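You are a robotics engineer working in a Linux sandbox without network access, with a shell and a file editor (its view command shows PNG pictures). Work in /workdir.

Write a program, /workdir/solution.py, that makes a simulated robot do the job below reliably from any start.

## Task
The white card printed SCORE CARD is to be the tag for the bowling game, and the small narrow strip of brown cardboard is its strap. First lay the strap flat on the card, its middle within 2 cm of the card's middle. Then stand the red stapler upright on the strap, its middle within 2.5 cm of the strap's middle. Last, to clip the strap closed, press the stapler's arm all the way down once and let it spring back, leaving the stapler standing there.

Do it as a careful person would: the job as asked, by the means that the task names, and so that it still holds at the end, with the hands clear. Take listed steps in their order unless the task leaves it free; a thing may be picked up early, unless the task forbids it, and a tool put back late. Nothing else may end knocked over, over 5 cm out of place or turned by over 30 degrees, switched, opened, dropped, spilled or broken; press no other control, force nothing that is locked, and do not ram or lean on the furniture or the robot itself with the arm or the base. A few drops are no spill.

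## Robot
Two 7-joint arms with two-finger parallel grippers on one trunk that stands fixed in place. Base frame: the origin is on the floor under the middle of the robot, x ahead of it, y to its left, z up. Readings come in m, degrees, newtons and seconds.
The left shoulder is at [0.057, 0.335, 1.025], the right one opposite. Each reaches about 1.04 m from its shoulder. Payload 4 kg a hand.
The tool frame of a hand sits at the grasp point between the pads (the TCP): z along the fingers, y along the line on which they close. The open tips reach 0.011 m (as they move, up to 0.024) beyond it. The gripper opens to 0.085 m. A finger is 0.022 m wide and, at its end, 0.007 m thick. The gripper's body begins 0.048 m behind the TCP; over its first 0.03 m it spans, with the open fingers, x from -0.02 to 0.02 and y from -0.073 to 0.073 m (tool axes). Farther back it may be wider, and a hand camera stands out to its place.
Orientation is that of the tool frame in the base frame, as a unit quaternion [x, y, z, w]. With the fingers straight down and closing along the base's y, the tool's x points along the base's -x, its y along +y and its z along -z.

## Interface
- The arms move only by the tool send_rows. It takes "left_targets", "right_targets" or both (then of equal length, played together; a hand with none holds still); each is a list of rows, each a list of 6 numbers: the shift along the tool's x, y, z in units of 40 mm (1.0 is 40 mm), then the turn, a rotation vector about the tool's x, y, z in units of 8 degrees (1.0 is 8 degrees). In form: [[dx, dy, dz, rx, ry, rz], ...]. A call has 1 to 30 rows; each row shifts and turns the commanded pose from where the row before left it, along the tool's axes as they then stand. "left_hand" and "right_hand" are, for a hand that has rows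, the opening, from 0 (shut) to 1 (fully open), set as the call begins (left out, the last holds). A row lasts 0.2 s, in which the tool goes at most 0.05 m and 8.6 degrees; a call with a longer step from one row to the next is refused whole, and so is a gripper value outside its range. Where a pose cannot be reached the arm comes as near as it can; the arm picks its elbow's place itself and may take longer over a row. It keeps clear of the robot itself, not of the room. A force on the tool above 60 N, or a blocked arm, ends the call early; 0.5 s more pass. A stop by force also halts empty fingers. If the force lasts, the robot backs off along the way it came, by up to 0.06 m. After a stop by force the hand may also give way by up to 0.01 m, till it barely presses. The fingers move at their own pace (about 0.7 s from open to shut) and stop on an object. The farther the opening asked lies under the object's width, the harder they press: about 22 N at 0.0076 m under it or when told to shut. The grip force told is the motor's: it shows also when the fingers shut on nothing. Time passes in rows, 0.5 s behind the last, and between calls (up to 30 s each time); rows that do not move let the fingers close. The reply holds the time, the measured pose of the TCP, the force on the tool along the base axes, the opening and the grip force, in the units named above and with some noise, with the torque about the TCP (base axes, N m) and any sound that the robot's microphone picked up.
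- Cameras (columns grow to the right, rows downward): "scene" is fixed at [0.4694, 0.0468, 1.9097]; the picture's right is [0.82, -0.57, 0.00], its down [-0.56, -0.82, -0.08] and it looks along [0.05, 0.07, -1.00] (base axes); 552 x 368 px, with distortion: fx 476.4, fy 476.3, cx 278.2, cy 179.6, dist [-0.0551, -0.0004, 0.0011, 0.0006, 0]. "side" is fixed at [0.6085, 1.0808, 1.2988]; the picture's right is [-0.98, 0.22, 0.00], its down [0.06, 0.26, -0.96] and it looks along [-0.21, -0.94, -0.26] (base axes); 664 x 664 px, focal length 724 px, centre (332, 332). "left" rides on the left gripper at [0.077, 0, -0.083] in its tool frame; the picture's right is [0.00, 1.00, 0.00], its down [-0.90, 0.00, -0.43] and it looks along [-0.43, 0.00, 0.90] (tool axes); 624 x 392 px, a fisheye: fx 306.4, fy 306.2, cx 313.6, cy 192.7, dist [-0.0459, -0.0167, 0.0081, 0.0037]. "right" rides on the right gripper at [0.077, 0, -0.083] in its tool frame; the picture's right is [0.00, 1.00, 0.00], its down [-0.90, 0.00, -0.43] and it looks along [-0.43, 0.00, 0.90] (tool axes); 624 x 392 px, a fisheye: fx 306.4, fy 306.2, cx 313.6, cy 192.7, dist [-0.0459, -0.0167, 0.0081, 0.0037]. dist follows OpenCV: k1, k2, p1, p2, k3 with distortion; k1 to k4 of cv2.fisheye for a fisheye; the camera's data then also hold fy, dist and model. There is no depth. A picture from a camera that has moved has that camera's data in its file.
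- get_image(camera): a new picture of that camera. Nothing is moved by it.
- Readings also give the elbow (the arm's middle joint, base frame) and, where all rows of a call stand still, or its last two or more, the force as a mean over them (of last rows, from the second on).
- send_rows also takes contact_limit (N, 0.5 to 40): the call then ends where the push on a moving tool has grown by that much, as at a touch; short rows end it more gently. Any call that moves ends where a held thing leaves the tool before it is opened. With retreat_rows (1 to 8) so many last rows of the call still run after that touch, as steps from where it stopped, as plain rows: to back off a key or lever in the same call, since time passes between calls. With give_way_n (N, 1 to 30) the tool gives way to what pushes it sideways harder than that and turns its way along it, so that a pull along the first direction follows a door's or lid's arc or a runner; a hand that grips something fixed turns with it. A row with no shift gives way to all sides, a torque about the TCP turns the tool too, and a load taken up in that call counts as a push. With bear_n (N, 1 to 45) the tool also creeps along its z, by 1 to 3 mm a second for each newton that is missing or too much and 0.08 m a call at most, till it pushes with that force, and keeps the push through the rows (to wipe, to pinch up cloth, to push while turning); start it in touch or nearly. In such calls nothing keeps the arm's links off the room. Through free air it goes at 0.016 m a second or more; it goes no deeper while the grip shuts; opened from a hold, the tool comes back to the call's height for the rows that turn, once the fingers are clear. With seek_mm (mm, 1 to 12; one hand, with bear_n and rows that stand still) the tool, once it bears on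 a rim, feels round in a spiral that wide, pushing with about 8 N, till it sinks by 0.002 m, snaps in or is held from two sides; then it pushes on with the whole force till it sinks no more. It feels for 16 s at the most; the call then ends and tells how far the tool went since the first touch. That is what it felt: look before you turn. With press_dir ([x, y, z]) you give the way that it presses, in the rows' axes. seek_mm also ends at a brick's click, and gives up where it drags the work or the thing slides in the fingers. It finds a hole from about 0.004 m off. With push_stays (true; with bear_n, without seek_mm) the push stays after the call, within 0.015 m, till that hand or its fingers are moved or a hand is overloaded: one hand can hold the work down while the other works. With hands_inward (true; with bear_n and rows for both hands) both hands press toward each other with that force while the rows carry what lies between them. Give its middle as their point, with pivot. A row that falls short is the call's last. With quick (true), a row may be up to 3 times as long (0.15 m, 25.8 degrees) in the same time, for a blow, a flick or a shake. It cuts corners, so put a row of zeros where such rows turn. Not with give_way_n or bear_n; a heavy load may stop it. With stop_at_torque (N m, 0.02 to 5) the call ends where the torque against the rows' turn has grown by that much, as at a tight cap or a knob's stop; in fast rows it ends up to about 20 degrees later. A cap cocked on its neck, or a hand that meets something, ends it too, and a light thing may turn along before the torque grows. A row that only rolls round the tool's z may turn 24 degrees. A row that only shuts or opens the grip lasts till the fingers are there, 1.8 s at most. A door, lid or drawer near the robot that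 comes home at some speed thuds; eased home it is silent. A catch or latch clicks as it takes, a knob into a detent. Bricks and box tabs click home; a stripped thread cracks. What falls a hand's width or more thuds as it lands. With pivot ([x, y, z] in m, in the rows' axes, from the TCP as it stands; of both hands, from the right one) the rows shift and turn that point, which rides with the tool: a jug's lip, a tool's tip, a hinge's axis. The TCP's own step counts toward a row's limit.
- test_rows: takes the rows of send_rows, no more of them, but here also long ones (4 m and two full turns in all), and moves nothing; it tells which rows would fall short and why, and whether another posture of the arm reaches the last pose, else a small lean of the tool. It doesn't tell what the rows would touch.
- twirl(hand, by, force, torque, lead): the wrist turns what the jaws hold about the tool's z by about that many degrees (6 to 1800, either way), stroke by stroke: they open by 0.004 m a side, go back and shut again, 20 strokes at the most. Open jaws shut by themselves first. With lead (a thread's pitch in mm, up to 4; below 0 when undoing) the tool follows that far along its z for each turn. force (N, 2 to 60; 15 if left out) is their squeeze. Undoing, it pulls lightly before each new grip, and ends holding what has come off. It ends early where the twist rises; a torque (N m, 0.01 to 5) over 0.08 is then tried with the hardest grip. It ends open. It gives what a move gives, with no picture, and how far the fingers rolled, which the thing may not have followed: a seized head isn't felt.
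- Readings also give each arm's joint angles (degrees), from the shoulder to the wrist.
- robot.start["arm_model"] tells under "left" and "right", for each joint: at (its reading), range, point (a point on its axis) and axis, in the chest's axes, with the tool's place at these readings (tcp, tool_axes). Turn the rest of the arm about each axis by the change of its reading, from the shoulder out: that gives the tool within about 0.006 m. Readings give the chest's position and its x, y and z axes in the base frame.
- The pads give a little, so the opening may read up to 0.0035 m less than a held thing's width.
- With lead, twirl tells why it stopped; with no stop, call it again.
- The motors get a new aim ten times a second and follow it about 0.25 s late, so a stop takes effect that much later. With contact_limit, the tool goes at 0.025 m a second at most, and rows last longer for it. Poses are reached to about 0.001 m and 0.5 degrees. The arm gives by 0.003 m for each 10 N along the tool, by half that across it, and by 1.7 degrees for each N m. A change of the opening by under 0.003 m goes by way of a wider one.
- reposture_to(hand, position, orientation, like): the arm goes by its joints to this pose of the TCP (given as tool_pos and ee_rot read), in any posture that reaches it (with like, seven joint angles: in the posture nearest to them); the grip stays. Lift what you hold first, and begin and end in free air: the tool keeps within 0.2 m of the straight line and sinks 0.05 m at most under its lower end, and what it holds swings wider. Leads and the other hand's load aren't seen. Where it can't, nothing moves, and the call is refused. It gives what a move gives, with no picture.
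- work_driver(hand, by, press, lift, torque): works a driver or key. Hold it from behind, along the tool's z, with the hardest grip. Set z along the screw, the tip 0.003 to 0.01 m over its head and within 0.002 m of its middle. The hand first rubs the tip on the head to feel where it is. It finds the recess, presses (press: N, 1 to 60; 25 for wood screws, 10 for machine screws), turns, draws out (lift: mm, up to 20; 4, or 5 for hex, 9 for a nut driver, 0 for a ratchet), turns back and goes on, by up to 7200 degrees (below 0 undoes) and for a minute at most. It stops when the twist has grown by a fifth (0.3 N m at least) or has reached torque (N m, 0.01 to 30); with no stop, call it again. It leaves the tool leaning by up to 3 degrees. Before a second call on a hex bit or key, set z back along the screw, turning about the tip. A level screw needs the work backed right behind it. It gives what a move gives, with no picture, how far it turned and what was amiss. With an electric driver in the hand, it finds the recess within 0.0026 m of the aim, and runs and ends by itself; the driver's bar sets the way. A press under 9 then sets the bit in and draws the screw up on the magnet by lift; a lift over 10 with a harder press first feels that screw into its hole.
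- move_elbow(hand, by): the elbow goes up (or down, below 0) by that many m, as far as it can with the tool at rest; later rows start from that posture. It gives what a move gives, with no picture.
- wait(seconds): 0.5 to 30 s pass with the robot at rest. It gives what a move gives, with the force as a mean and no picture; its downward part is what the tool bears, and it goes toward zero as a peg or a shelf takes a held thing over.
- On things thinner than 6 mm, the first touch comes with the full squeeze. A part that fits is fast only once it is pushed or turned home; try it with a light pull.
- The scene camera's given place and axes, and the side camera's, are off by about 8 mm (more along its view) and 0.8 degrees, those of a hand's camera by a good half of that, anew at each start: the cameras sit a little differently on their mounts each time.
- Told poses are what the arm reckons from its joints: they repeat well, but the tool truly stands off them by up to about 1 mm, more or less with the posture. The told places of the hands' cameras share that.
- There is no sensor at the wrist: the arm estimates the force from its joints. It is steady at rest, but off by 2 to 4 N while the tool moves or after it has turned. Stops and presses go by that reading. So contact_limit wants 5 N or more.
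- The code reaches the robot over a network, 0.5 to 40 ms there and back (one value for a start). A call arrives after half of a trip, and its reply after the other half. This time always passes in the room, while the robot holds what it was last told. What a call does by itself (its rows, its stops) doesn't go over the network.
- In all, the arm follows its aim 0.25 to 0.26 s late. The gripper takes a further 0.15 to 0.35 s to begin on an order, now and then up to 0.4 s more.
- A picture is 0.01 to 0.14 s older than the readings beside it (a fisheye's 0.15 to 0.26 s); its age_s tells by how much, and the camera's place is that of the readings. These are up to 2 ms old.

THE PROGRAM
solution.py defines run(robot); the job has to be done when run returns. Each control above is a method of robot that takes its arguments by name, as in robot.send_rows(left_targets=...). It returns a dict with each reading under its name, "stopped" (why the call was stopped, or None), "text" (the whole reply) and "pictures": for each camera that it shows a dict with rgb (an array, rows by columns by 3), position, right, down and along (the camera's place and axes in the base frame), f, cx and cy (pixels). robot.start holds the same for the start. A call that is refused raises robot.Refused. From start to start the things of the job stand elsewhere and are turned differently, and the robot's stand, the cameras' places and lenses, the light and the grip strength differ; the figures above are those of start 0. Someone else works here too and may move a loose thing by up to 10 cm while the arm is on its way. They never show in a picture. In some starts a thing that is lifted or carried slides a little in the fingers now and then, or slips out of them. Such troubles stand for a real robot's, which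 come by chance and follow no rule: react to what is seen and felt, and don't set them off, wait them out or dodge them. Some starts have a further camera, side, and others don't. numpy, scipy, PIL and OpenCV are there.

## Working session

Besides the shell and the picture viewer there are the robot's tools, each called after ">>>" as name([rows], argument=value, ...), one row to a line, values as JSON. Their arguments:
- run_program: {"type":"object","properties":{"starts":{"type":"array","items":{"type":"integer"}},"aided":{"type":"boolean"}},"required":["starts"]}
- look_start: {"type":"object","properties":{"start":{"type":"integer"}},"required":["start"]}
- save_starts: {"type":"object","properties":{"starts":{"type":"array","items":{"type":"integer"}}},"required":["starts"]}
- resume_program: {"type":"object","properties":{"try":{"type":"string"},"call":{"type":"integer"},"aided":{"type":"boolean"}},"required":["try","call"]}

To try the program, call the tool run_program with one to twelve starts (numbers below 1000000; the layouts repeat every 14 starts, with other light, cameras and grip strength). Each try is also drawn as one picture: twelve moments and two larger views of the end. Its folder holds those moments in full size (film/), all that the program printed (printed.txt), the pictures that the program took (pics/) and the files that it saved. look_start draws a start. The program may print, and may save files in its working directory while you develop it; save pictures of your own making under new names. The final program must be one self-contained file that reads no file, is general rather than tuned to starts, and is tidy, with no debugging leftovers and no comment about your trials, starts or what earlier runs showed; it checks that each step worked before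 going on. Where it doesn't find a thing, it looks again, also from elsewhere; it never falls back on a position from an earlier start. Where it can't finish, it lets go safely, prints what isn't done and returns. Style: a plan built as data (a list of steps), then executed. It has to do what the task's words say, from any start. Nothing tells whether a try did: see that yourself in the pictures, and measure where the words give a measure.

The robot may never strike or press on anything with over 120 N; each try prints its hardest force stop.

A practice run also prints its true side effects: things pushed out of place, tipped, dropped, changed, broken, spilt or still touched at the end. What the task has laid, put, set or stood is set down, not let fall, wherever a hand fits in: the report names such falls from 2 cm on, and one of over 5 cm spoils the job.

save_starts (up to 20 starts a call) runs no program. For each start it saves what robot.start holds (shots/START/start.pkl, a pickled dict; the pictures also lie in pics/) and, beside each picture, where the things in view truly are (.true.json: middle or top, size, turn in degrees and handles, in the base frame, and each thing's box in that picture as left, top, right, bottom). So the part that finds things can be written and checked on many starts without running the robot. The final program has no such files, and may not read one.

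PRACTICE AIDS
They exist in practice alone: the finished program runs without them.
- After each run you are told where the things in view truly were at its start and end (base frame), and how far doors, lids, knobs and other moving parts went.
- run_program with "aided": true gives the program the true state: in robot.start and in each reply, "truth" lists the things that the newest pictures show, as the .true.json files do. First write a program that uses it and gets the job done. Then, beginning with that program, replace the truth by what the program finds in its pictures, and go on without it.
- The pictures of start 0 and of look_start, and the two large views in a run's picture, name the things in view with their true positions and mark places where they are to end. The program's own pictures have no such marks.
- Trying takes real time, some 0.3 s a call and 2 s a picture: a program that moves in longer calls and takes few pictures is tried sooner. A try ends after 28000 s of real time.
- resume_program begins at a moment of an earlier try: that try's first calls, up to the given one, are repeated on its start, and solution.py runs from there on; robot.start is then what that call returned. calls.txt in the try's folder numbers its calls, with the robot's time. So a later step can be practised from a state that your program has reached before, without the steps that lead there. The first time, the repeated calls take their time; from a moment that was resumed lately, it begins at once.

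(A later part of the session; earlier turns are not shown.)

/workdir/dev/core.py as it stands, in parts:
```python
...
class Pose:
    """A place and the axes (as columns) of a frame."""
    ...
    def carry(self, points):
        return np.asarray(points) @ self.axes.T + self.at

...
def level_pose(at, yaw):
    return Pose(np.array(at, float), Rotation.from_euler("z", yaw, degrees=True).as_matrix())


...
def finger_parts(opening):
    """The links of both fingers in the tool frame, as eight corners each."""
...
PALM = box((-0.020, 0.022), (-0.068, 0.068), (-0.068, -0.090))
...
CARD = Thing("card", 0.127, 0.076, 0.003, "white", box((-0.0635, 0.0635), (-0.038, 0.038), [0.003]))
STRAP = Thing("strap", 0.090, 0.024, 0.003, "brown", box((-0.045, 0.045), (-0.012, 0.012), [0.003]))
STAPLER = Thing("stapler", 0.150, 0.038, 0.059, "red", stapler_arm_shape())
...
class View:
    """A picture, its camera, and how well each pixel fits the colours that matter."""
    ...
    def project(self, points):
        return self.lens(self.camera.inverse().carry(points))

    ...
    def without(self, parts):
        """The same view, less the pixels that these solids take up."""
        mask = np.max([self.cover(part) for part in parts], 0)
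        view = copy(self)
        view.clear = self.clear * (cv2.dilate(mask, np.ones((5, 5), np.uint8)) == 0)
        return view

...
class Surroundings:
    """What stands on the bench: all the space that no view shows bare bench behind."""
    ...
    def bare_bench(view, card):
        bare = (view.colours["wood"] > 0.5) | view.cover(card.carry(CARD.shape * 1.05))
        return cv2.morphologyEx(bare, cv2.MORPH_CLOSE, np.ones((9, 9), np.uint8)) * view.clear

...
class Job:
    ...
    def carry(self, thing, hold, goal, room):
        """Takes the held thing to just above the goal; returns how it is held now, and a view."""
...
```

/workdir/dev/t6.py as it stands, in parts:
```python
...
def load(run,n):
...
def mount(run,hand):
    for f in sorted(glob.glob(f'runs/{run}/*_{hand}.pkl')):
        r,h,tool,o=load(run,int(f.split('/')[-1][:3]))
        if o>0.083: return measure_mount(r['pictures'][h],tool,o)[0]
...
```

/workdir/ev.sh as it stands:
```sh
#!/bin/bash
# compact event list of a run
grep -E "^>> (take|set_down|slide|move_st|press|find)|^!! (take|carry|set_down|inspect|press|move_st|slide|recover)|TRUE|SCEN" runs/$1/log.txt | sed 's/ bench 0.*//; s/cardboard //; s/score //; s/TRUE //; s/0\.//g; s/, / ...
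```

View /workdir/runs/012_start20/film.png

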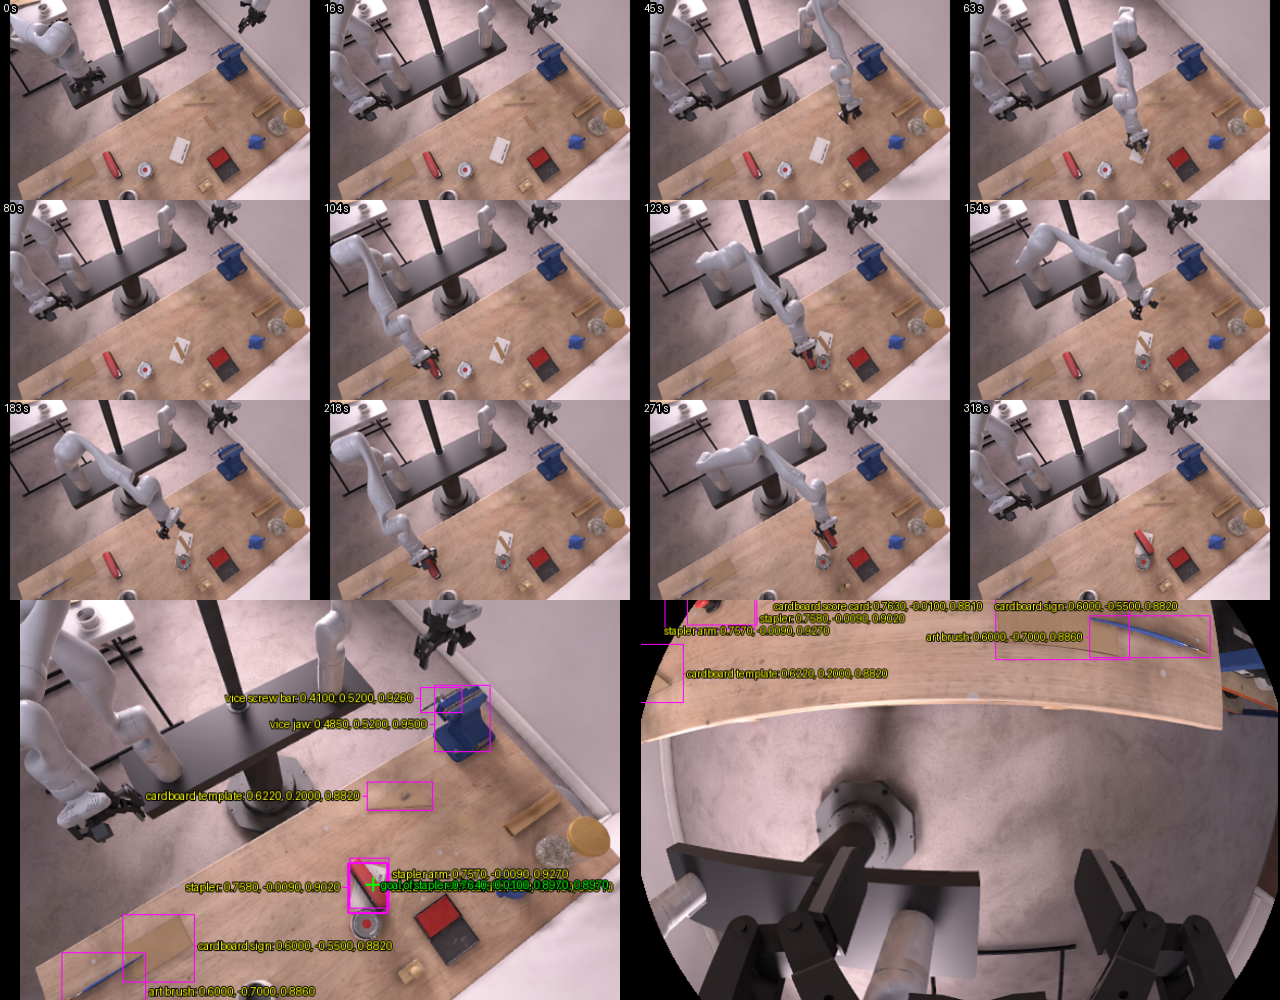

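```bash
cd /workdir && ./ev.sh 012_start20; grep -n -E "^>>|^!!|PLAN|ROUTE|TRUE" runs/012_start20/log.txt | cut -c1-230 | head -120
```

```text
 strip [745 181 882] -180 0; card [778 -047 882] -54.0 0; stapler [656 -381 896] 180 0;>> find_things;>> take strap; strip [745 182 882] 180 0; strip [779 -048 905] 174.0 0;>> set_down strap; strip [779 -049 885] 174.0 0;>> take stapler; stapler [656 -38 896] -180 0; strip [763 -012 885] -179.0 0; card [763 -01 882] -48.0 0; stapler [766 -123 92] 174.0 1; small enamel tin [838 -076 915] -75.0 0; stapler [658 -381 92] 180 1;>> set_down stapler; stapler [657 -381 896] -180 0;>> take strap; strip [763 -011 885] -179.0 0; card [763 -009 882] -48.0 0; strip [762 -01 909] -179.0 0;>> set_down strap; strip [763 -01 885] 180 0;>> take stapler; stapler [658 -381 896] -180 0; stapler [721 -094 913] -180 0;!! carry the stapler slid in the fingers; strip [763 -009 885] 180 0; card [763 -009 881] -47.0 0; stapler [721 -093 898] 180 1;>> take stapler; strip [764 -01 885] 180 0; card [763 -009 882] -47.0 0; stapler [721 -094 898] 179.0 1; strip [763 -01 885] 180 0; card [763 -01 882] -47.0 0; stapler [756 065 922] 180 1; stapler [757 -009 924] 179.0 1;>> set_down stapler; strip [764 -01 885] 180 0; card [763 -01 881] -47.0 0; stapler [758 -009 902] 179.0 0;>> press_stapler;
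1:      TRUE cardboard strip [0.745, 0.181, 0.882] -180.0 0
2:      TRUE cardboard score card [0.778, -0.047, 0.882] -54.0 0
3:      TRUE stapler [0.656, -0.381, 0.896] 180.0 0
4:>> find_things bench 0.8800
20:>> recover bench 0.8800
21:>> lay_strap bench 0.8800
22:PLAN left strap cost 15.4 grip [-12.2   0.   24.8] yaw 0.0 tilt 147.0 0.041999999999999996 goal [776.4 -60.7 883. ] yaw -18.6 tilt 0.0 gaps  0.1s
23:PLAN right strap cost 21.4 grip [-15.9   0.   23.6] yaw -0.0 tilt 135.0 0.041999999999999996 goal [776.4 -60.7 883. ] yaw -18.6 tilt 0.0 gaps  0.0s
24:>> inspect card bench 0.8800
34:>> inspect strap bench 0.8823
46:PLAN left strap cost 16.2 grip [-12.2   0.   24.8] yaw 0.0 tilt 147.0 0.041999999999999996 goal [779.3 -46.5 885.3] yaw -6.3 tilt 0.0 gaps [20.0, 20.0] 0.3s
47:>> take strap bench 0.8823
65:      TRUE cardboard strip [0.745, 0.182, 0.882] 180.0 0
67:>> carry strap bench 0.8800
68:ROUTE [[746.0, 183.0, 907.0], [779.0, -46.0, 907.0]] 0.0s
80:      TRUE cardboard strip [0.779, -0.048, 0.905] 174.0 0
83:>> set_down strap bench 0.8800
89:>> inspect strap bench 0.8800
92:      TRUE cardboard strip [0.779, -0.049, 0.885] 174.0 0
100:>> recover bench 0.8800
101:>> stand_stapler bench 0.8800
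102:PLAN left stapler none
103:PLAN right stapler cost 2.8 grip [-9.1  0.  22.8] yaw 0.0 tilt 153.0 0.055999999999999994 goal [773.5 -47.8 886. ] yaw -5.6 tilt 0.0 gaps  0.0s
105:>> inspect strap bench 0.8800
115:>> inspect stapler bench 0.8800
126:PLAN right stapler cost 2.9 grip [-9.1  0.  22.8] yaw 0.0 tilt 153.0 0.055999999999999994 goal [774.3 -48.1 886. ] yaw -5.6 tilt 0.0 gaps [20.0, 20.0] 0.2s
127:>> take stapler bench 0.8800
143:      TRUE stapler [0.656, -0.38, 0.896] -180.0 0
145:>> carry stapler bench 0.8800
146:ROUTE [[657.0, -380.0, 905.0], [767.0, -123.0, 905.0]] 0.0s
160:      TRUE cardboard strip [0.763, -0.012, 0.885] -179.0 0
161:      TRUE cardboard score card [0.763, -0.01, 0.882] -48.0 0
162:      TRUE stapler [0.766, -0.123, 0.92] 174.0 1
163:      TRUE small enamel tin [0.838, -0.076, 0.915] -75.0 0
170:>> carry stapler bench 0.8800
171:ROUTE [[766.0, -123.0, 906.0], [658.0, -381.0, 906.0]] 0.0s
185:      TRUE stapler [0.658, -0.381, 0.92] 180.0 1
187:>> set_down stapler bench 0.8800
193:!! stand_stapler the strap is no longer where it was
194:>> recover bench 0.8800
195:>> lay_strap bench 0.8800
196:PLAN left strap cost 17.7 grip [-12.2   0.   24.8] yaw 0.0 tilt 147.0 0.041999999999999996 goal [780.5 -47.2 885.3] yaw -18.4 tilt 0.0 gaps  0.0s
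197:PLAN right strap cost 17.6 grip [-10.2   0.   25. ] yaw 0.0 tilt 153.0 0.041999999999999996 goal [780.5 -47.2 885.3] yaw 17.6 tilt 0.0 gaps  0.0s
198:>> inspect card bench 0.8800
201:      TRUE stapler [0.657, -0.381, 0.896] -180.0 0
209:>> inspect strap bench 0.8800
219:PLAN right strap cost 19.7 grip [-10.2   0.   25. ] yaw 0.0 tilt 153.0 0.041999999999999996 goal [764.5  -9.5 883. ] yaw 0.6 tilt 0.0 gaps [20.0, 20.0] 0.3s
220:>> take strap bench 0.8800
238:      TRUE cardboard strip [0.763, -0.011, 0.885] -179.0 0
239:      TRUE cardboard score card [0.763, -0.009, 0.882] -48.0 0
241:>> carry strap bench 0.8800
242:ROUTE [[764.0, -11.0, 908.0], [764.0, -9.0, 908.0]] 0.0s
246:      TRUE cardboard strip [0.762, -0.01, 0.909] -179.0 0
249:>> set_down strap bench 0.8800
255:>> inspect strap bench 0.8800
258:      TRUE cardboard strip [0.763, -0.01, 0.885] 180.0 0
267:>> recover bench 0.8800
268:>> stand_stapler bench 0.8800
269:PLAN left stapler none
270:PLAN right stapler cost 2.7 grip [-9.1  0.  22.8] yaw 0.0 tilt 153.0 0.055999999999999994 goal [758.6  -9.3 886. ] yaw 0.1 tilt 0.0 gaps  0.0s
271:>> inspect strap bench 0.8800
282:>> inspect stapler bench 0.8800
293:PLAN right stapler cost 2.7 grip [-9.1  0.  22.8] yaw 0.0 tilt 153.0 0.055999999999999994 goal [758.4  -9.3 886. ] yaw 0.2 tilt 0.0 gaps [20.0, 20.0] 0.2s
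294:>> take stapler bench 0.8800
310:      TRUE stapler [0.658, -0.381, 0.896] -180.0 0
312:>> carry stapler bench 0.8800
313:ROUTE [[659.0, -381.0, 905.0], [758.0, 66.0, 905.0]] 0.0s
327:      TRUE stapler [0.721, -0.094, 0.913] -180.0 0
329:!! carry the stapler slid in the fingers
330:!! stand_stapler the stapler slid in the fingers
331:>> recover bench 0.8800
335:>> stand_stapler bench 0.8800
336:PLAN left stapler cost 4.5 grip [-10.9   0.   22.8] yaw 0.0 tilt 147.0 0.055999999999999994 goal [758.4  -9.3 886. ] yaw 0.2 tilt 0.0 gaps  0.0s
337:PLAN right stapler cost 2.7 grip [-9.1  0.  22.8] yaw 0.0 tilt 153.0 0.055999999999999994 goal [758.4  -9.3 886. ] yaw 0.2 tilt 0.0 gaps  0.0s
338:>> inspect strap bench 0.8800
341:      TRUE cardboard strip [0.763, -0.009, 0.885] 180.0 0
342:      TRUE cardboard score card [0.763, -0.009, 0.881] -47.0 0
343:      TRUE stapler [0.721, -0.093, 0.898] 180.0 1
351:>> inspect stapler bench 0.8800
362:PLAN right stapler cost 6.4 grip [-9.1  0.  22.8] yaw 0.0 tilt 153.0 0.055999999999999994 goal [759.5  -9.5 886. ] yaw 0.2 tilt 0.0 gaps [20.0, 20.0] 0.1s
363:>> take stapler bench 0.8800
379:      TRUE cardboard strip [0.764, -0.01, 0.885] 180.0 0
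380:      TRUE cardboard score card [0.763, -0.009, 0.882] -47.0 0
381:      TRUE stapler [0.721, -0.094, 0.898] 179.0 1
383:>> carry stapler bench 0.8800
384:ROUTE [[724.0, -94.0, 905.0], [724.0, -24.0, 905.0], [759.0, 65.0, 905.0]] 0.0s
394:      TRUE cardboard strip [0.763, -0.01, 0.885] 180.0 0
395:      TRUE cardboard score card [0.763, -0.01, 0.882] -47.0 0
396:      TRUE stapler [0.756, 0.065, 0.922] 180.0 1
400:>> carry stapler bench 0.8800
401:ROUTE [[757.0, 66.0, 911.0], [757.0, -9.0, 911.0]] 0.0s
407:      TRUE stapler [0.757, -0.009, 0.924] 179.0 1
411:>> set_down stapler bench 0.8800
417:>> inspect stapler bench 0.8800
420:      TRUE cardboard strip [0.764, -0.01, 0.885] 180.0 0
421:      TRUE cardboard score card [0.763, -0.01, 0.881] -47.0 0
422:      TRUE stapler [0.758, -0.009, 0.902] 179.0 0
433:>> recover bench 0.8800
434:>> press_stapler bench 0.8800
444:>> recover bench 0.8800
445:>> check_stapler bench 0.8800
446:>> inspect stapler bench 0.8800
459:>> recover bench 0.8800
461:>> recover bench 0.8800
```

```bash
cd /workdir && ls runs/012_start20/*.pk; sed -n 104,160p runs/012_start20/log.txt | cut -c1-200; cat dev/t6.py; cat dev/t8.py
```

```text
runs/012_start20/room_1797984529.pk
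runs/012_start20/room_1797984667.pk
runs/012_start20/room_1797984808.pk
runs/012_start20/room_1797984898.pk
runs/012_start20/room_1797984979.pk
  #49 79.8 repo l n=0 c=None [0.397, 0.435, 1.15] F [1.1, 0.5, -1.7] w 0.0848 J [-14, -3, 6, 92, -4, 80, 21]  
>> inspect strap bench 0.8800
  #50 83.4 send r n=15 c=None [0.706, -0.0778, 1.0345] F [-5.2, 1.8, 1.2] w 0.0853 J [14, 38, -14, 61, 11, 58, -6]  
  #51 pic 15 right
    fit[spot] strap 1 [781.3 -48.5 883. ] yaw -5.6 tilt 0.0 view 1.00 agree 0.99 err [2.3 0.5]
  #52 85.3 send r n=5 c=None [0.747, -0.181, 1.0347] F [-5.7, 0.9, 1.0] w 0.0853 J [3, 40, -16, 57, 7, 59, 6]  
  #53 pic 16 right
  #54 87.5 send r n=8 c=None [0.6662, 0.0243, 1.0352] F [-3.4, -0.5, 1.1] w 0.0853 J [28, 39, -10, 58, 14, 59, -17]  
  #55 pic 17 right
    fit[inspect] strap 3 [781.3 -48.7 882.7] yaw -5.6 tilt 0.0 view 1.00 agree 0.99 err [2.3 0.3]
    fit[follow] card 3 [780.5 -47.2 882.3] yaw -54.4 tilt 0.0 view 0.91 agree 0.99 err [ 2.5 -0.2]
>> inspect stapler bench 0.8800
  #56 90.8 send r n=13 c=None [0.5737, -0.3859, 1.0316] F [-5.0, 1.8, 0.2] w 0.0853 J [-10, 14, -4, 99, 1, 42, 0]  
  #57 pic 18 right
    fit[spot] stapler 1 [ 657.9 -381.1  880. ] yaw -0.0 tilt 0.0 view 1.00 agree 0.99 err [ 1.9 -0.1]
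    fit[spot] stapler 1 [ 659.9 -381.   880. ] yaw -179.7 tilt 0.0 view 1.00 agree 0.83 err [ 3.9 -0. ]
  #58 92.7 send r n=5 c=None [0.5697, -0.4846, 1.0315] F [-4.7, 2.3, 0.9] w 0.0853 J [-24, 16, -4, 96, -8, 44, 20]  
  #59 pic 19 right
  #60 94.9 send r n=8 c=None [0.5867, -0.2649, 1.0319] F [-5.6, 1.6, 2.4] w 0.0853 J [7, 16, -4, 96, 11, 44, -22]  
  #61 pic 20 right
    fit[inspect] stapler 3 [ 658.  -381.4  882.2] yaw 0.0 tilt 0.0 view 1.00 agree 0.96 err [ 2.  -0.4]
    fit[inspect] stapler 3 [ 657.  -381.3  887.2] yaw -179.3 tilt 0.0 view 1.00 agree 0.44 err [ 1.  -0.3]
PLAN right stapler cost 2.9 grip [-9.1  0.  22.8] yaw 0.0 tilt 153.0 0.055999999999999994 goal [774.3 -48.1 886. ] yaw -5.6 tilt 0.0 gaps [20.0, 20.0] 0.2s
>> take stapler bench 0.8800
  #62 97.3 send r n=7 c=None [0.6489, -0.3816, 1.0183] F [-5.2, 1.9, 1.4] w 0.0565 J [-12, 23, -7, 89, 0, 41, 6]  
  #63 99.8 send r n=10 c=8 [0.6495, -0.381, 0.9749] F [0.1, -0.6, 1.4] w 0.0561 J [-12, 26, -7, 94, 1, 34, 6]  
  #64 pic 21 right
    fit[approach] stapler 1 [ 657.1 -381.1  880. ] yaw -0.0 tilt 0.0 view 1.00 agree 0.97 err [ 1.1 -0.1]
  #65 101.7 send r n=6 c=8 [0.6479, -0.3803, 0.9516] F [0.0, 0.1, -1.8] w 0.0565 J [-11, 27, -7, 96, 1, 30, 5]  
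  #66 pic 22 right
    fit[approach] stapler 1 [ 657.6 -381.   880. ] yaw -0.0 tilt 0.0 view 0.89 agree 1.00 err [1.6 0. ]
  #67 103.9 send r n=8 c=8 [0.649, -0.3803, 0.9177] F [0.1, 0.3, -0.4] w 0.0561 J [-11, 30, -7, 99, 1, 25, 5]  
  #68 pic 23 right
    fit[approach] stapler 1 [ 657.3 -381.   880. ] yaw -0.2 tilt 0.0 view 0.72 agree 0.98 err [ 1.3 -0. ]
  #69 104.7 send r n=1 c=None [0.649, -0.3803, 0.9177] F [0.0, -0.1, -0.4] w 0.0561 J [-11, 30, -7, 99, 1, 25, 5]  
  #70 108.0 send r n=21 c=6 [0.6482, -0.3803, 0.9029] F [0.5, 0.0, 1.5] w 0.0565 J [-11, 31, -6, 100, 1, 22, 5] stopped in row 14 (right hand): the force on the tool changed by as much as was asked; t
  #71 108.8 send r n=1 c=None [0.6483, -0.3802, 0.9057] F [-0.2, 0.8, 0.8] w 0.0565 J [-11, 31, -6, 100, 1, 23, 5]  
  #72 110.4 send r n=1 c=None [0.6484, -0.3806, 0.906] F [-0.7, -0.5, 2.5] w 0.038 J [-11, 31, -6, 100, 1, 23, 5]  
  #73 pic 24 right
      TRUE stapler [0.656, -0.38, 0.896] -180.0 0
    fit[in_hand] stapler 1 [ 657.5 -380.2  880. ] yaw 0.3 tilt 0.0 view 0.68 agree 0.93 err [ 1.5 -0.2]
>> carry stapler bench 0.8800
ROUTE [[657.0, -380.0, 905.0], [767.0, -123.0, 905.0]] 0.0s
  #74 111.8 send r n=4 c=None [0.6484, -0.381, 0.9312] F [-0.4, 0.2, -2.3] w 0.038 J [-11, 29, -7, 98, 1, 27, 5]  
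  #75 112.8 send r n=2 c=None [0.6582, -0.3582, 0.9307] F [-0.1, -0.2, -1.6] w 0.038 J [-6, 29, -4, 97, 2, 27, 1]  
  #76 113.7 send r n=2 c=None [0.6684, -0.334, 0.9307] F [-0.8, -0.4, -1.8] w 0.038 J [-2, 30, -2, 95, 3, 28, -3]  
  #77 114.6 send r n=2 c=None [0.6787, -0.3104, 0.931] F [-1.0, -0.1, -1.8] w 0.038 J [3, 31, 0, 93, 4, 29, -7]  
  #78 115.6 send r n=2 c=None [0.6884, -0.2868, 0.9308] F [-0.7, -1.0, -0.9] w 0.038 J [7, 33, 2, 90, 5, 30, -11]  
  #79 116.5 send r n=2 c=None [0.6984, -0.2638, 0.9304] F [0.2, -1.0, -2.0] w 0.038 J [10, 34, 3, 88, 5, 32, -14]  
  #80 117.4 send r n=2 c=None [0.7088, -0.2409, 0.9308] F [0.4, -1.3, -2.0] w 0.038 J [14, 36, 5, 85, 6, 33, -18]  
  #81 118.4 send r n=2 c=None [0.7186, -0.2165, 0.9306] F [0.3, 0.1, -2.3] w 0.038 J [17, 38, 6, 81, 6, 35, -21]  
  #82 119.3 send r n=2 c=None [0.7287, -0.1927, 0.9305] F [-0.2, 0.4, -2.3] w 0.038 J [20, 40, 8, 78, 6, 38, -24]  
  #83 120.2 send r n=2 c=None [0.7385, -0.1697, 0.931] F [-0.9, -1.7, -0.5] w 0.038 J [22, 42, 8, 73, 6, 40, -26]  
  #84 121.2 send r n=2 c=None [0.7491, -0.1464, 0.931] F [-0.1, 0.3, -1.3] w 0.038 J [24, 44, 9, 69, 6, 43, -28]  
  #85 122.1 send r n=2 c=None [0.7583, -0.1225, 0.9302] F [-1.0, -0.8, -1.3] w 0.038 J [26, 47, 10, 64, 6, 46, -30]  
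  #86 pic 25 right
      TRUE cardboard strip [0.763, -0.012, 0.885] -179.0 0
import sys,pickle,glob,re; sys.path.insert(0,'dev')
from core import *
_CAM=Pose(CAMERA_ON_TOOL,None)
def load(run,n):
    f=glob.glob(f'runs/{run}/{n:03d}_*.pkl')[0]; r=pickle.load(open(f,'rb')); h=f.split('_')[-1][:-4]
    if 'last' in r:
        l=r['last']; return r,h,Pose(np.array(l[h+'_tool_pos']),Rotation.from_quat(l[h+'_ee_rot']).as_matrix()),l[h+'_opening']
    s=pickle.load(open(f"shots/{run.split('start')[1]}/start.pkl",'rb'))
    t0=Pose(np.array(s[h+'_tool_pos']),Rotation.from_quat(s[h+'_ee_rot']).as_matrix())
    tool=View(r['pictures'][h]).camera@(View(s['pictures'][h]).camera.inverse()@t0)
    txt=open(f'runs/{run}/log.txt').read().split(f' pic {n} ')[0]
    return r,h,tool,float(re.findall(r' w ([\d.]+)',txt)[-1])
def mount(run,hand):
    for f in sorted(glob.glob(f'runs/{run}/*_{hand}.pkl')):
        r,h,tool,o=load(run,int(f.split('/')[-1][:3]))
        if o>0.083: return measure_mount(r['pictures'][h],tool,o)[0]
def truth(r,name):
    return [t for t in r['truth'] if t['name']==name][0]
if __name__=='__main__':
    ims=[]
    for run,n in [('007_start8',20),('007_start8',21),('007_start8',41),('007_start0',30),('007_start0',31),('007_start1',20)]:
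        r,h,tool,o=load(run,n); v=View(r['pictures'][h],mount(run,h))
        t=truth(r,'stapler'); print(t, truth(r,'stapler arm'))
        p=level_pose(np.array(t['centre'])-[0,0,0.016],t['yaw']+180)
        im=np.array(r['pictures'][h]['rgb']).copy()
        a,b=silhouette(STAPLER.shape,p,v)
        for q in v.project(p.carry(a)): cv2.circle(im,tuple(np.round(q).astype(int)),1,(0,255,0),-1)
        ims.append(im)
    cv2.imwrite('/tmp/a.png',np.vstack([np.hstack(ims[i:i+2]) for i in (0,2,4)])[...,::-1])
from t6 import *
import os
run=sys.argv[1]; name=sys.argv[2]; ns=list(map(int,sys.argv[3:]))
thing={'strap':STRAP,'card':CARD,'stapler':STAPLER}[name]; tn={'card':'cardboard score card','strap':'cardboard strip','stapler':'stapler'}[name]
cols=[]
for n in ns:
    r,h,tool,o=load(run,n); v=View(r['pictures'][h],mount(run,h))
    t=truth(r,tn); p=level_pose([*t['centre'][:2],t['foot_top_z'][0]],t['yaw']+180)
    c=v.project(p.at); R=int(os.environ.get("R",75)); S=400/(2*R)
    M=np.array([[S,0,-(c[0]-R)*S],[0,S,-(c[1]-R)*S]])
    im=cv2.warpAffine(np.array(r['pictures'][h]['rgb']),M,(400,400)); m=cv2.warpAffine((v.colours[thing.colour]*255).astype(np.uint8),M,(400,400)); m=np.dstack([m]*3)
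    s=fit_thing(thing,p,[v]); print(n,(s.pose.at-p.at)*1000,s.in_view,s.agreement)
    a,b=silhouette(thing.shape,s.pose,v)
    for q in v.project(s.pose.carry(a)): cv2.circle(m,tuple(np.round(M@[*q,1]).astype(int)),1,(255,0,0),-1)
    cols.append(np.vstack([im,m]))
cv2.imwrite('/tmp/a.png',np.hstack(cols)[...,::-1])
```

```bash
cd /workdir && cat > dev/t11.py <<'E'
from t6 import *
run=sys.argv[1]; ns=list(map(int,sys.argv[2:]))
rows=[]
for n in ns:
    r,h,tool,o=load(run,n); v=View(r['pictures'][h],mount(run,h))
    im=np.array(r['pictures'][h]['rgb'])
    w=(v.colours['wood']>0.5).astype(np.uint8)
    c=cv2.morphologyEx(w, cv2.MORPH_CLOSE, np.ones((9, 9), np.uint8))
    rows.append(np.hstack([im,np.dstack([w*255,c*255,c*255])]))
cv2.imwrite('/tmp/a.png',np.vstack(rows)[...,::-1])
E
cd /workdir && python dev/t11.py 012_start20 15 16 18 20 && python - <<'E'
import pickle,glob,numpy as np,cv2
ims=[]
for f in sorted(glob.glob('/workdir/runs/012_start20/*.pk')):
    pts,top,o=pickle.load(open(f,'rb'))
    im=np.dstack([top*60]*3).astype(np.uint8)
    for p in pts[np.argsort(pts[:,2])]:
        i,j=((p-o)[:2]/0.005).round().astype(int)
        if 0<=i<200 and 0<=j<200: im[i,j]=(0,int(np.clip((p[2]-.88)/.095*255,0,255)),255)
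    ims.append(cv2.resize(im,None,fx=2,fy=2,interpolation=0))
cv2.imwrite('/tmp/b.png',np.hstack(ims[:4]))
E
```

```text
(no output)
```

View /tmp/a.png

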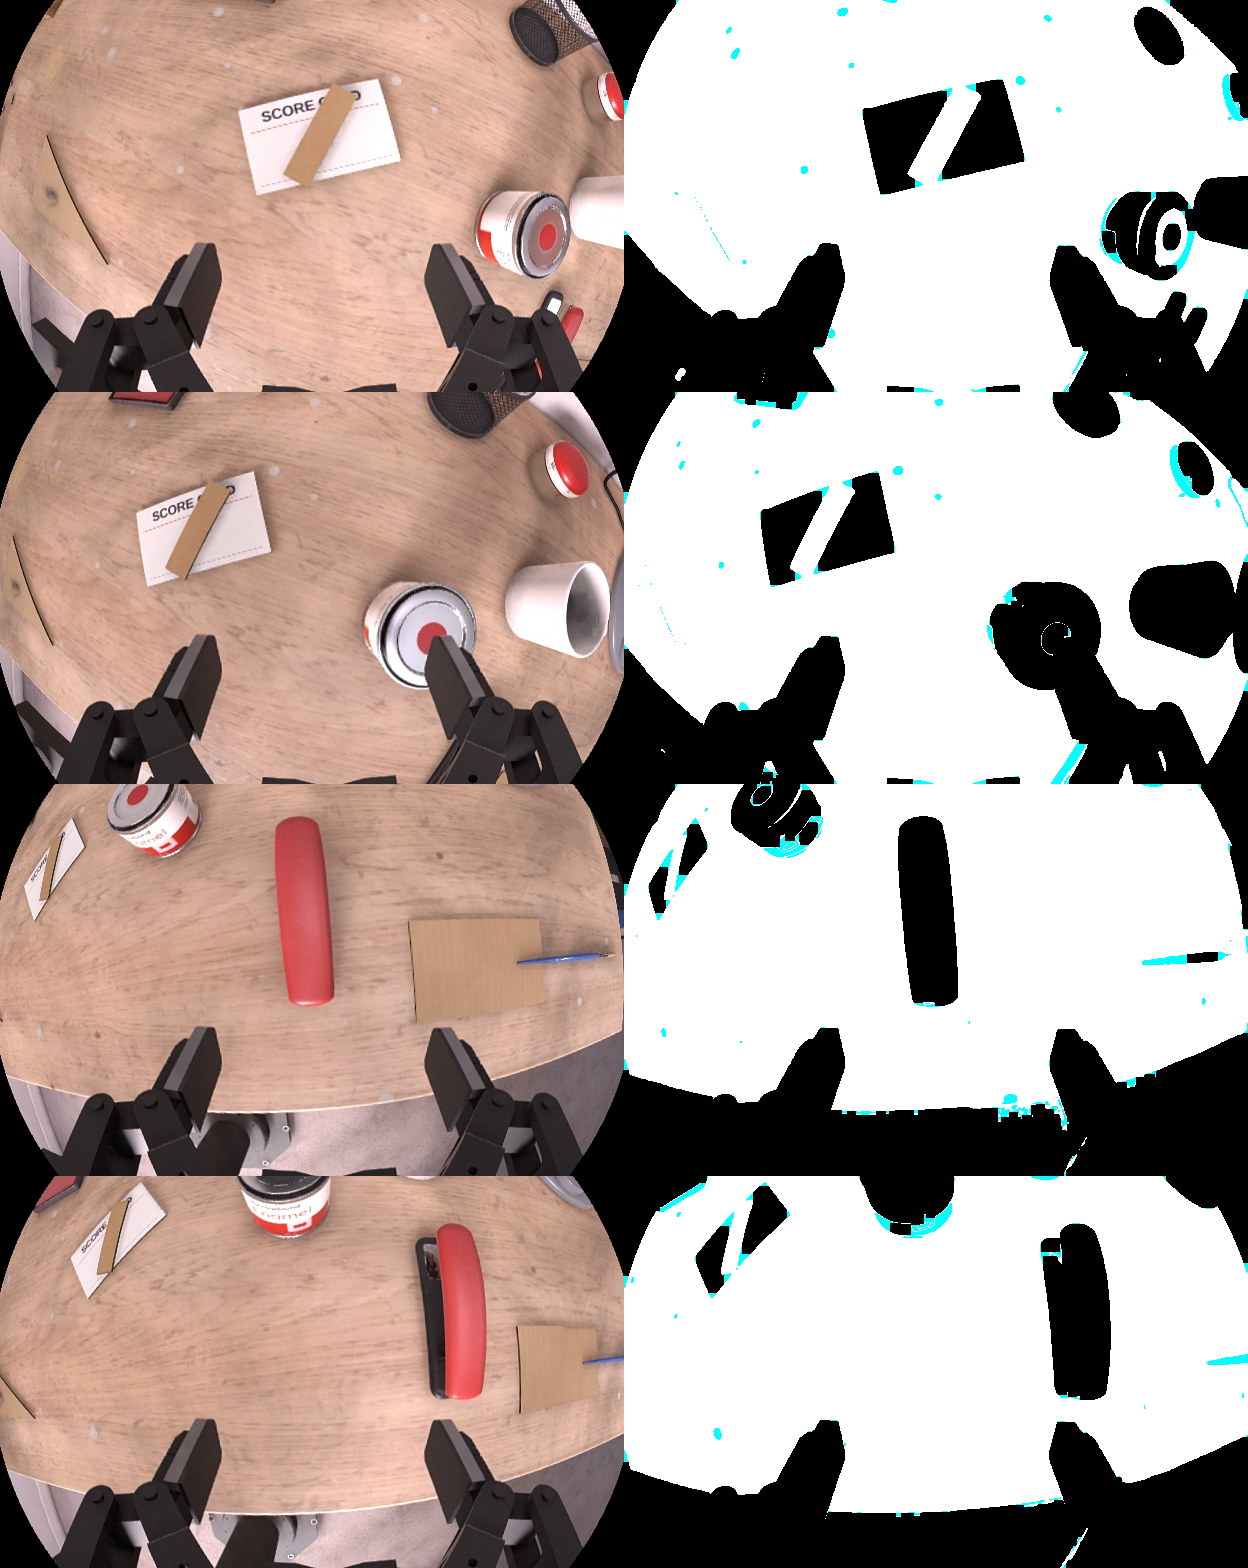

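View /tmp/b.png

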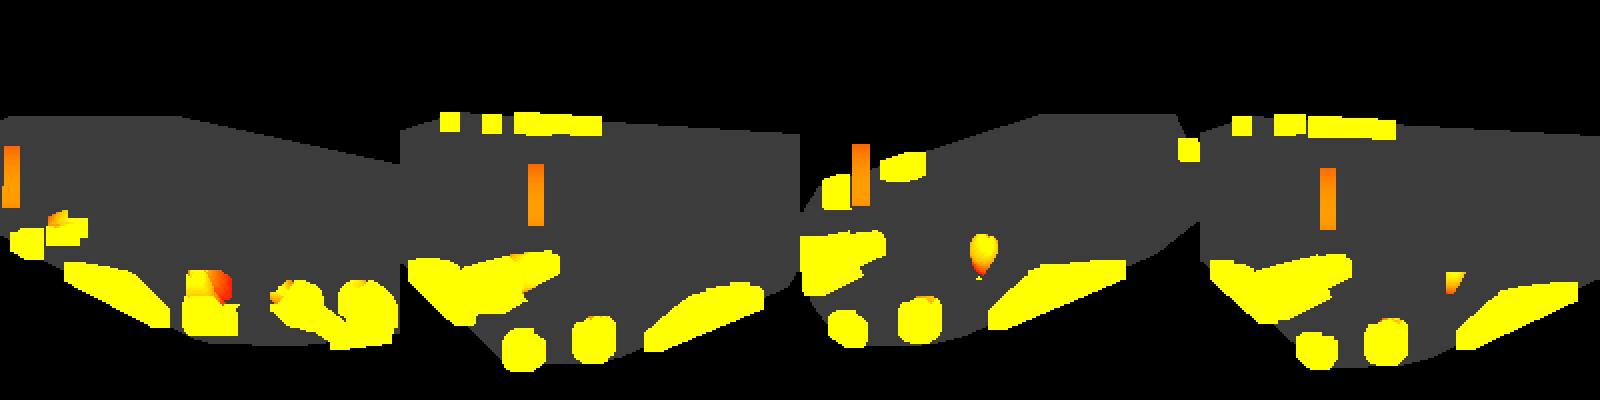

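```bash
cd /workdir && ls runs | tr '\n' ' '; python - <<'E'
import pickle,glob
r=pickle.load(open(glob.glob('/workdir/runs/012_start20/025_*.pkl')[0],'rb'))
for t in r['truth']: print(t)
E
nproc
```

```text
002_start0 003_start0 006_start1 006_start11 006_start3 006_start7 006_start8 006_start9 007_start0 007_start1 007_start8 008_start10 008_start12 008_start13 008_start2 008_start4 008_start5 008_start6 009_start14 009_start15 009_start17 009_start19 009_start23 009_start24 009_start27 010_start14 010_start16 010_start18 010_start23 010_start24 010_start29 010_start41 011_start18 011_start24 011_start29 011_start37 011_start55 012_start20 012_start21 012_start22 012_start25 012_start26 012_start31 012_start32 012_start33 012_start34 012_start35 012_start36 012_start39 {'name': 'cardboard strip', 'centre': [0.763, -0.012, 0.885], 'size': [0.09, 0.024, 0.003], 'yaw': -179.0, 'tilt': 0, 'foot_top_z': [0.883, 0.886]}
{'name': 'cardboard score card', 'centre': [0.763, -0.01, 0.882], 'size': [0.127, 0.076, 0.003], 'yaw': -48.0, 'tilt': 0, 'foot_top_z': [0.88, 0.883]}
{'name': 'stapler', 'centre': [0.766, -0.123, 0.92], 'size': [0.15, 0.038, 0.032], 'yaw': 174.0, 'tilt': 1, 'foot_top_z': [0.903, 0.937]}
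{'name': 'stapler arm', 'centre': [0.764, -0.123, 0.945], 'handles': [[0.805, -0.127, 0.961]], 'moves': 'turns', 'axis': [0.1, 1.0, 0.0], 'pivot': [0.707, -0.117, 0.928], 'now': -0.0, 'shut_open': [0.0, 9.0]}
{'name': 'small enamel tin', 'centre': [0.838, -0.076, 0.915], 'size': [0.072, 0.072, 0.071], 'yaw': -75.0, 'tilt': 0, 'foot_top_z': [0.88, 0.951]}
{'name': 'lid', 'centre': [0.838, -0.076, 0.953], 'size': [0.071, 0.071, 0.004], 'yaw': -75.0, 'tilt': 0, 'foot_top_z': [0.952, 0.955]}
{'name': 'vice jaw', 'centre': [0.485, 0.52, 0.95], 'moves': 'slides', 'axis': [-1.0, 0.0, 0.0], 'now': -0.0, 'shut_open': [0.0, 0.08]}
{'name': 'vice screw bar', 'centre': [0.41, 0.52, 0.926], 'handles': [[0.408, 0.52, 0.926]], 'moves': 'turns', 'axis': [-1.0, 0.0, 0.0], 'pivot': [0.426, 0.52, 0.926], 'now': -0.0, 'shut_open': [0.0, 200.0]}
{'name': 'rubber stamp', 'centre': [0.99, -0.04, 0.919], 'size': [0.062, 0.03, 0.078], 'yaw': -90.0, 'tilt': 0, 'foot_top_z': [0.88, 0.958], 'handles': [[0.99, -0.04, 0.944]]}
{'name': 'pen pot', 'centre': [1.01, -0.24, 0.929], 'size': [0.08, 0.08, 0.098], 'yaw': -90.0, 'tilt': 0, 'foot_top_z': [0.88, 0.978]}
{'name': 'mug', 'centre': [0.84, -0.4, 0.927], 'size': [0.116, 0.078, 0.095], 'yaw': -90.0, 'tilt': 0, 'foot_top_z': [0.88, 0.975], 'handles': [[0.84, -0.454, 0.935]]}
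{'name': 'ink pad', 'centre': [0.96, 0.1, 0.888], 'size': [0.11, 0.144, 0.016], 'yaw': -90.0, 'tilt': 0, 'foot_top_z': [0.88, 0.896]}
{'name': 'timer dial', 'centre': [0.99, -0.37, 0.928], 'moves': 'turns', 'axis': [0.0, 0.0, -1.0], 'pivot': [0.99, -0.37, 0.919], 'now': 0.0, 'shut_open': [0.0, 355.0]}
{'name': 'kitchen timer', 'centre': [0.99, -0.37, 0.897], 'size': [0.062, 0.062, 0.034], 'yaw': -90.0, 'tilt': 0, 'foot_top_z': [0.88, 0.914]}
{'name': 'right workbench drawer', 'centre': [0.71, -0.422, 0.741], 'handles': [[0.512, -0.422, 0.764]], 'moves': 'slides', 'axis': [-1.0, 0.0, 0.0], 'now': 0.0, 'shut_open': [0.0, 0.385]}
{'name': 'cardboard template', 'centre': [0.622, 0.2, 0.882], 'size': [0.17, 0.095, 0.003], 'yaw': -90.0, 'tilt': 0, 'foot_top_z': [0.88, 0.883]}
2
```

```bash
cd /workdir && cat > dev/t12_make.py <<'E'
from t6 import *
import os
cases=[]
for d in sorted(glob.glob('runs/*')):
    run=d.split('/')[1]
    if int(run[:3])<7 or not os.path.exists(d+'/log.txt'): continue
    out=f'/tmp/room_{run}.pk'
    if os.path.exists(out): continue
    pics=[]; T={}; mounts={}; cases=[]
    for line in open(d+'/log.txt'):
        m=re.search(r'pic (\d+) (left|right)',line)
        if m: pics.append(int(m.group(1)))
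        if line.startswith('PLAN') and 'gaps [' in line and len(cases)<3 and (not cases or cases[-1]['ns']!=pics[-6:]):
            ns=pics[-6:]; items=[]
            for n in ns:
                r,h,tool,o=load(run,n)
                if 'truth' not in r or not r['truth']: break
                if h not in mounts: mounts[h]=mount(run,h)
                for t in r['truth']: T[t['name']]=t
                items.append((r['pictures'][h],mounts[h],tool.at,tool.axes,o))
            else:
                if all(i[4]>0.08 for i in items): cases.append(dict(run=run,ns=ns,items=items,T=dict(T)))
    pickle.dump(cases,open(out,'wb')); print(run,len(cases),end='; ',flush=True)
E
time python dev/t12_make.py
```

```text
007_start0 2; 007_start1 2; 007_start8 3; 008_start10 3; 008_start12 2; 008_start13 3; 008_start2 2; 008_start4 2; 008_start5 3; 008_start6 3; 009_start14 3; 009_start15 3; 009_start17 3; 009_start19 3; 009_start23 3; 009_start24 3; 009_start27 3; 010_start14 3; 010_start16 3; 010_start18 3; 010_start23 3; 010_start24 3; 010_start29 3; 010_start41 3; 011_start18 3; 011_start24 3; 011_start29 3; 011_start37 3; 011_start55 3; 012_start20 3; 012_start21 3; 012_start22 2; 012_start25 3; 012_start26 2; 012_start31 3; 012_start32 3; 012_start33 2; 012_start34 2; 012_start35 3; 012_start36 2; 012_start39 3; 
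real	0m5.106s
user	0m4.105s
sys	0m1.075s
```

```bash
cd /workdir && cat > dev/t12.py <<'E'
from t6 import *
import core,os
N={CARD:'cardboard score card',STRAP:'cardboard strip',STAPLER:'stapler'}
def views_of(c):
    vs=[]
    for pic,m,at,axes,o in c['items']:
        tool=Pose(at,axes)
        vs.append(View(pic,m).without([tool.carry(PALM)]).without([tool.carry(p) for p in finger_parts(o)]))
    return vs
def cases():
    for f in sorted(glob.glob('/tmp/room_*.pk')):
        yield from pickle.load(open(f,'rb'))
def cyl(c,r,h):
    a=np.radians(np.arange(0,360,15)); return np.array([[c[0]+r*np.cos(t),c[1]+r*np.sin(t),0.88+z] for t in a for z in (0.03,0.05,h)])
if __name__=='__main__':
    res=[];ims=[]
    for c in cases():
        T=c['T']
        if not all(n in T for n in N.values()): continue
        places={k:level_pose([*T[n]['centre'][:2],0.88],T[n]['yaw']+180) for k,n in N.items()}
        vs=views_of(c); room=Surroundings(vs,0.88,places)
        e={}
        mid=np.mean([v.camera.at for v in vs],0)
        seg=np.linspace(vs[0].camera.at,vs[3].camera.at,10)[:,:2]
        im=np.dstack([room.top*60]*3).astype(np.uint8); o=room.grid[0,0]; pts=room.everything.data
        pts=pts[np.argsort(pts[:,2])]; ij=((pts-o)[:,:2]/0.005).round().astype(int); ok=((ij>=0)&(ij<200)).all(1)
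        im[ij[ok,0],ij[ok,1]]=np.stack([0*pts[ok,2],np.clip((pts[ok,2]-.88)/.095*255,0,255),0*pts[ok,2]+255],1)
        im=cv2.resize(im,None,fx=2,fy=2,interpolation=0)
        px=lambda p:tuple(((np.array(p[:2])-o[:2])[::-1]/0.0025).round().astype(int).tolist())
        for name,r,h,dy in (('small enamel tin',0.036,0.07,0),('mug',0.036,0.09,0.0)):
            if name in T:
                cc=np.array(T[name]['centre'])+[0,dy,0]
                cv2.circle(im,px(cc),int(r/0.0025),(255,0,0),1)
                if np.linalg.norm(seg-cc[:2],axis=1).min()<0.22: e[name[-3:]]=room.fixed.query(cyl(cc,r,h))[0].max()*1000
        for k in (CARD,STRAP): cv2.polylines(im,[np.array([px(p) for p in places[k].carry(k.shape)[[0,1,3,2]]])],True,(0,255,0))
        cv2.putText(im,f"{c['run']} {c['ns'][0]} "+' '.join(f'{k}{v:.0f}' for k,v in e.items()),(3,95),0,0.5,(255,255,255))
        res.append((max(e.values(),default=0),c['run'],c['ns'],e)); ims.append(im[80:380])
    order=np.argsort([-r[0] for r in res])
    for i in order[:12]: print(res[i][1:3],{k:round(v) for k,v in res[i][3].items()})
    print(len(res),np.percentile([r[0] for r in res if r[0]>0],[10,50,75,90,100]))
    for name,sel in (('a',order[:16]),('b',order[16::max(1,(len(order)-16)//16)][:16])):
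        cv2.imwrite(f'/tmp/{name}.png',np.vstack([np.hstack([ims[i] for i in sel[j:j+4]]) for j in range(0,16,4)]))
E
time python dev/t12.py
```

```text
('009_start27', [29, 30, 31, 32, 33, 34]) {'tin': 178}
('012_start26', [15, 16, 17, 18, 19, 20]) {'tin': 155}
('012_start31', [25, 26, 27, 28, 29, 30]) {'tin': 129}
('008_start13', [22, 23, 24, 25, 26, 27]) {'tin': 122}
('008_start13', [13, 14, 15, 16, 17, 18]) {'tin': 122}
('009_start17', [27, 28, 29, 30, 31, 32]) {'tin': 76}
('009_start17', [15, 16, 17, 18, 19, 20]) {'tin': 75}
('012_start32', [25, 26, 27, 28, 29, 30]) {'tin': 69, 'mug': 4}
('012_start31', [1, 2, 3, 4, 5, 6]) {'tin': 66}
('009_start17', [1, 2, 3, 4, 5, 6]) {'tin': 56}
('008_start10', [21, 22, 23, 24, 25, 26]) {'tin': 49, 'mug': 3}
('012_start25', [15, 16, 17, 18, 19, 20]) {'tin': 49}
113 [ 15.66491027  36.8887498   58.65218248 121.77803436 178.48955174]
real	0m23.740s
user	0m22.641s
sys	0m1.782s
```

View /tmp/a.png

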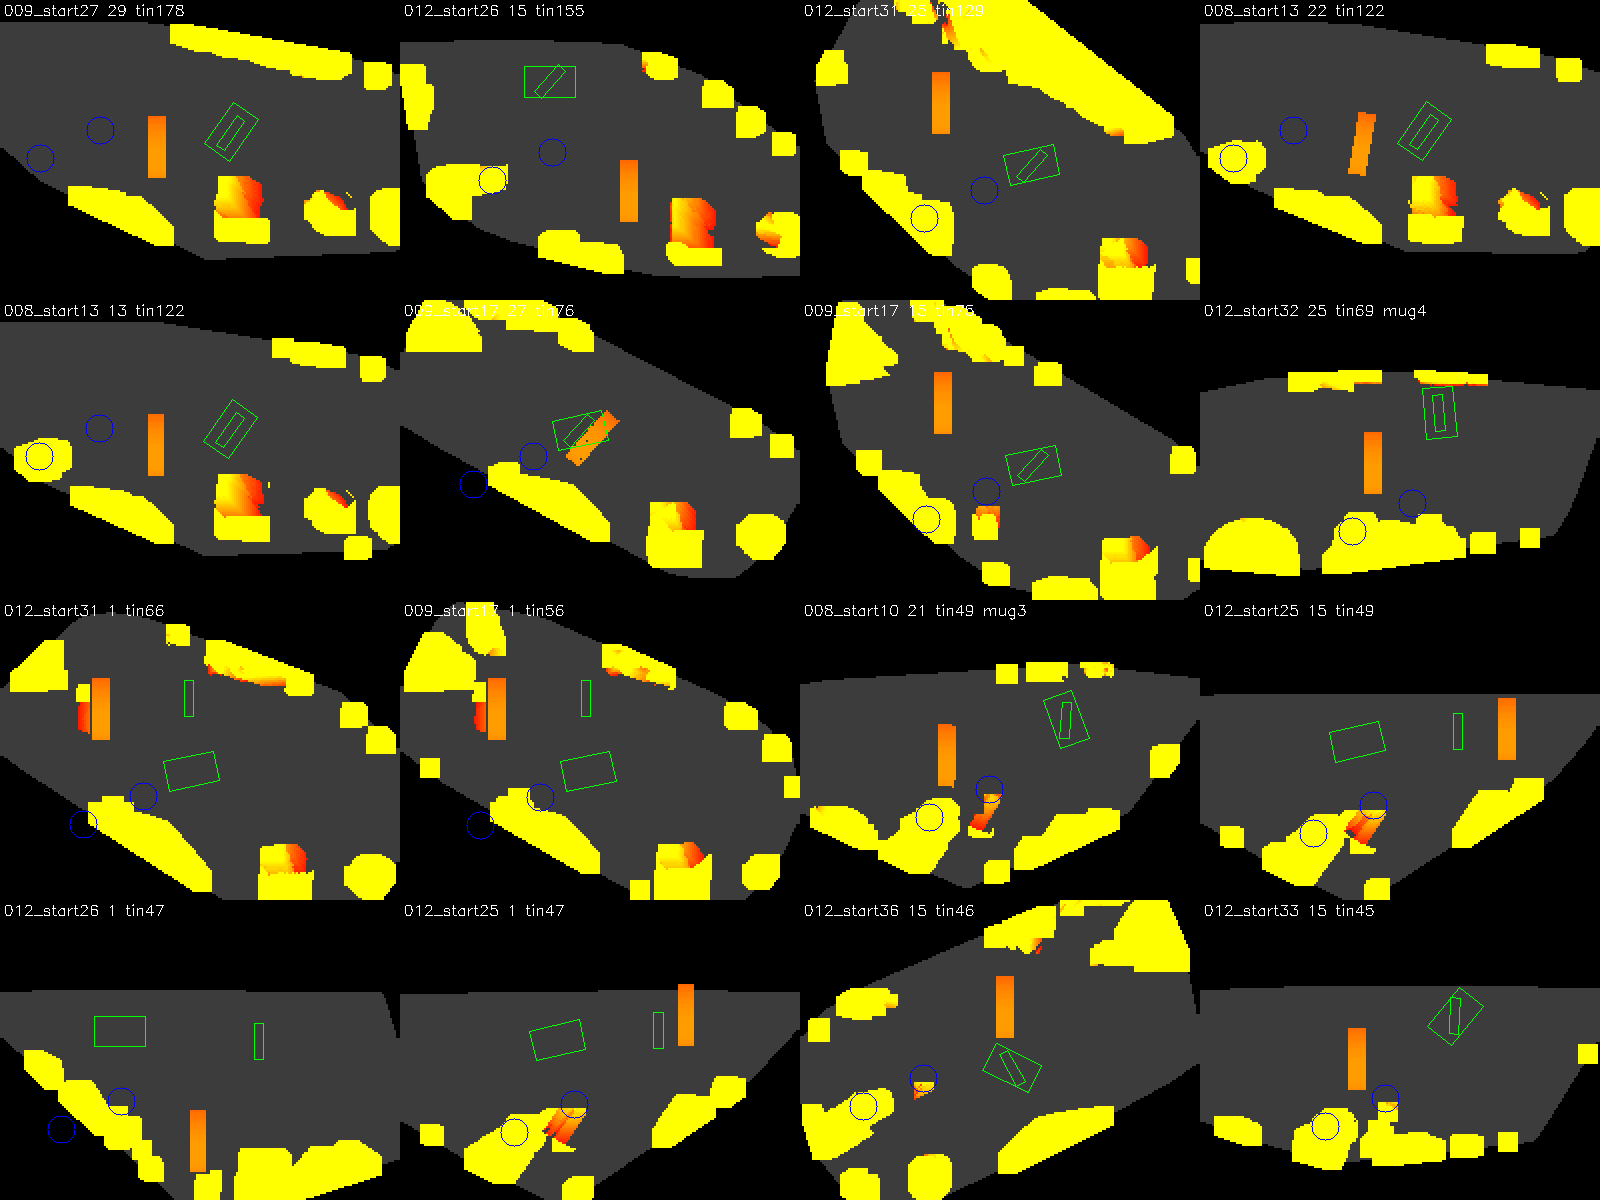

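```bash
cd /workdir && cat > dev/t13.py <<'E'
from t12 import *
want=[a.split(':') for a in sys.argv[2:]]; name=sys.argv[1]
rows=[]
for c in cases():
    if [c['run'],str(c['ns'][0])] not in want: continue
    T=c['T']; card=level_pose([*T[N[CARD]]['centre'][:2],0.88],T[N[CARD]]['yaw'])
    tiles=[]
    for v in views_of(c):
        p=v.project(np.array(T[name]['centre'])); R=75; S=130/(2*R)
        M=np.array([[S,0,-(p[0]-R)*S],[0,S,-(p[1]-R)*S]])
        b=(Surroundings.bare_bench(v,card)>0.7).astype(np.uint8); w=(v.colours['wood']>0.5).astype(np.uint8)
        tiles+=[cv2.warpAffine(np.array(v.picture['rgb']),M,(130,130)),cv2.warpAffine(np.dstack([w*255,b*255,b*255]),M,(130,130))]
    rows.append(np.hstack(tiles))
cv2.imwrite('/tmp/a.png',np.vstack(rows)[...,::-1])
E
python dev/t13.py 'small enamel tin' 009_start27:29 012_start26:15 012_start31:25 008_start13:22 009_start17:15 012_start32:25 012_start25:15 012_start36:15 012_start33:15
```

```text
(no output)
```

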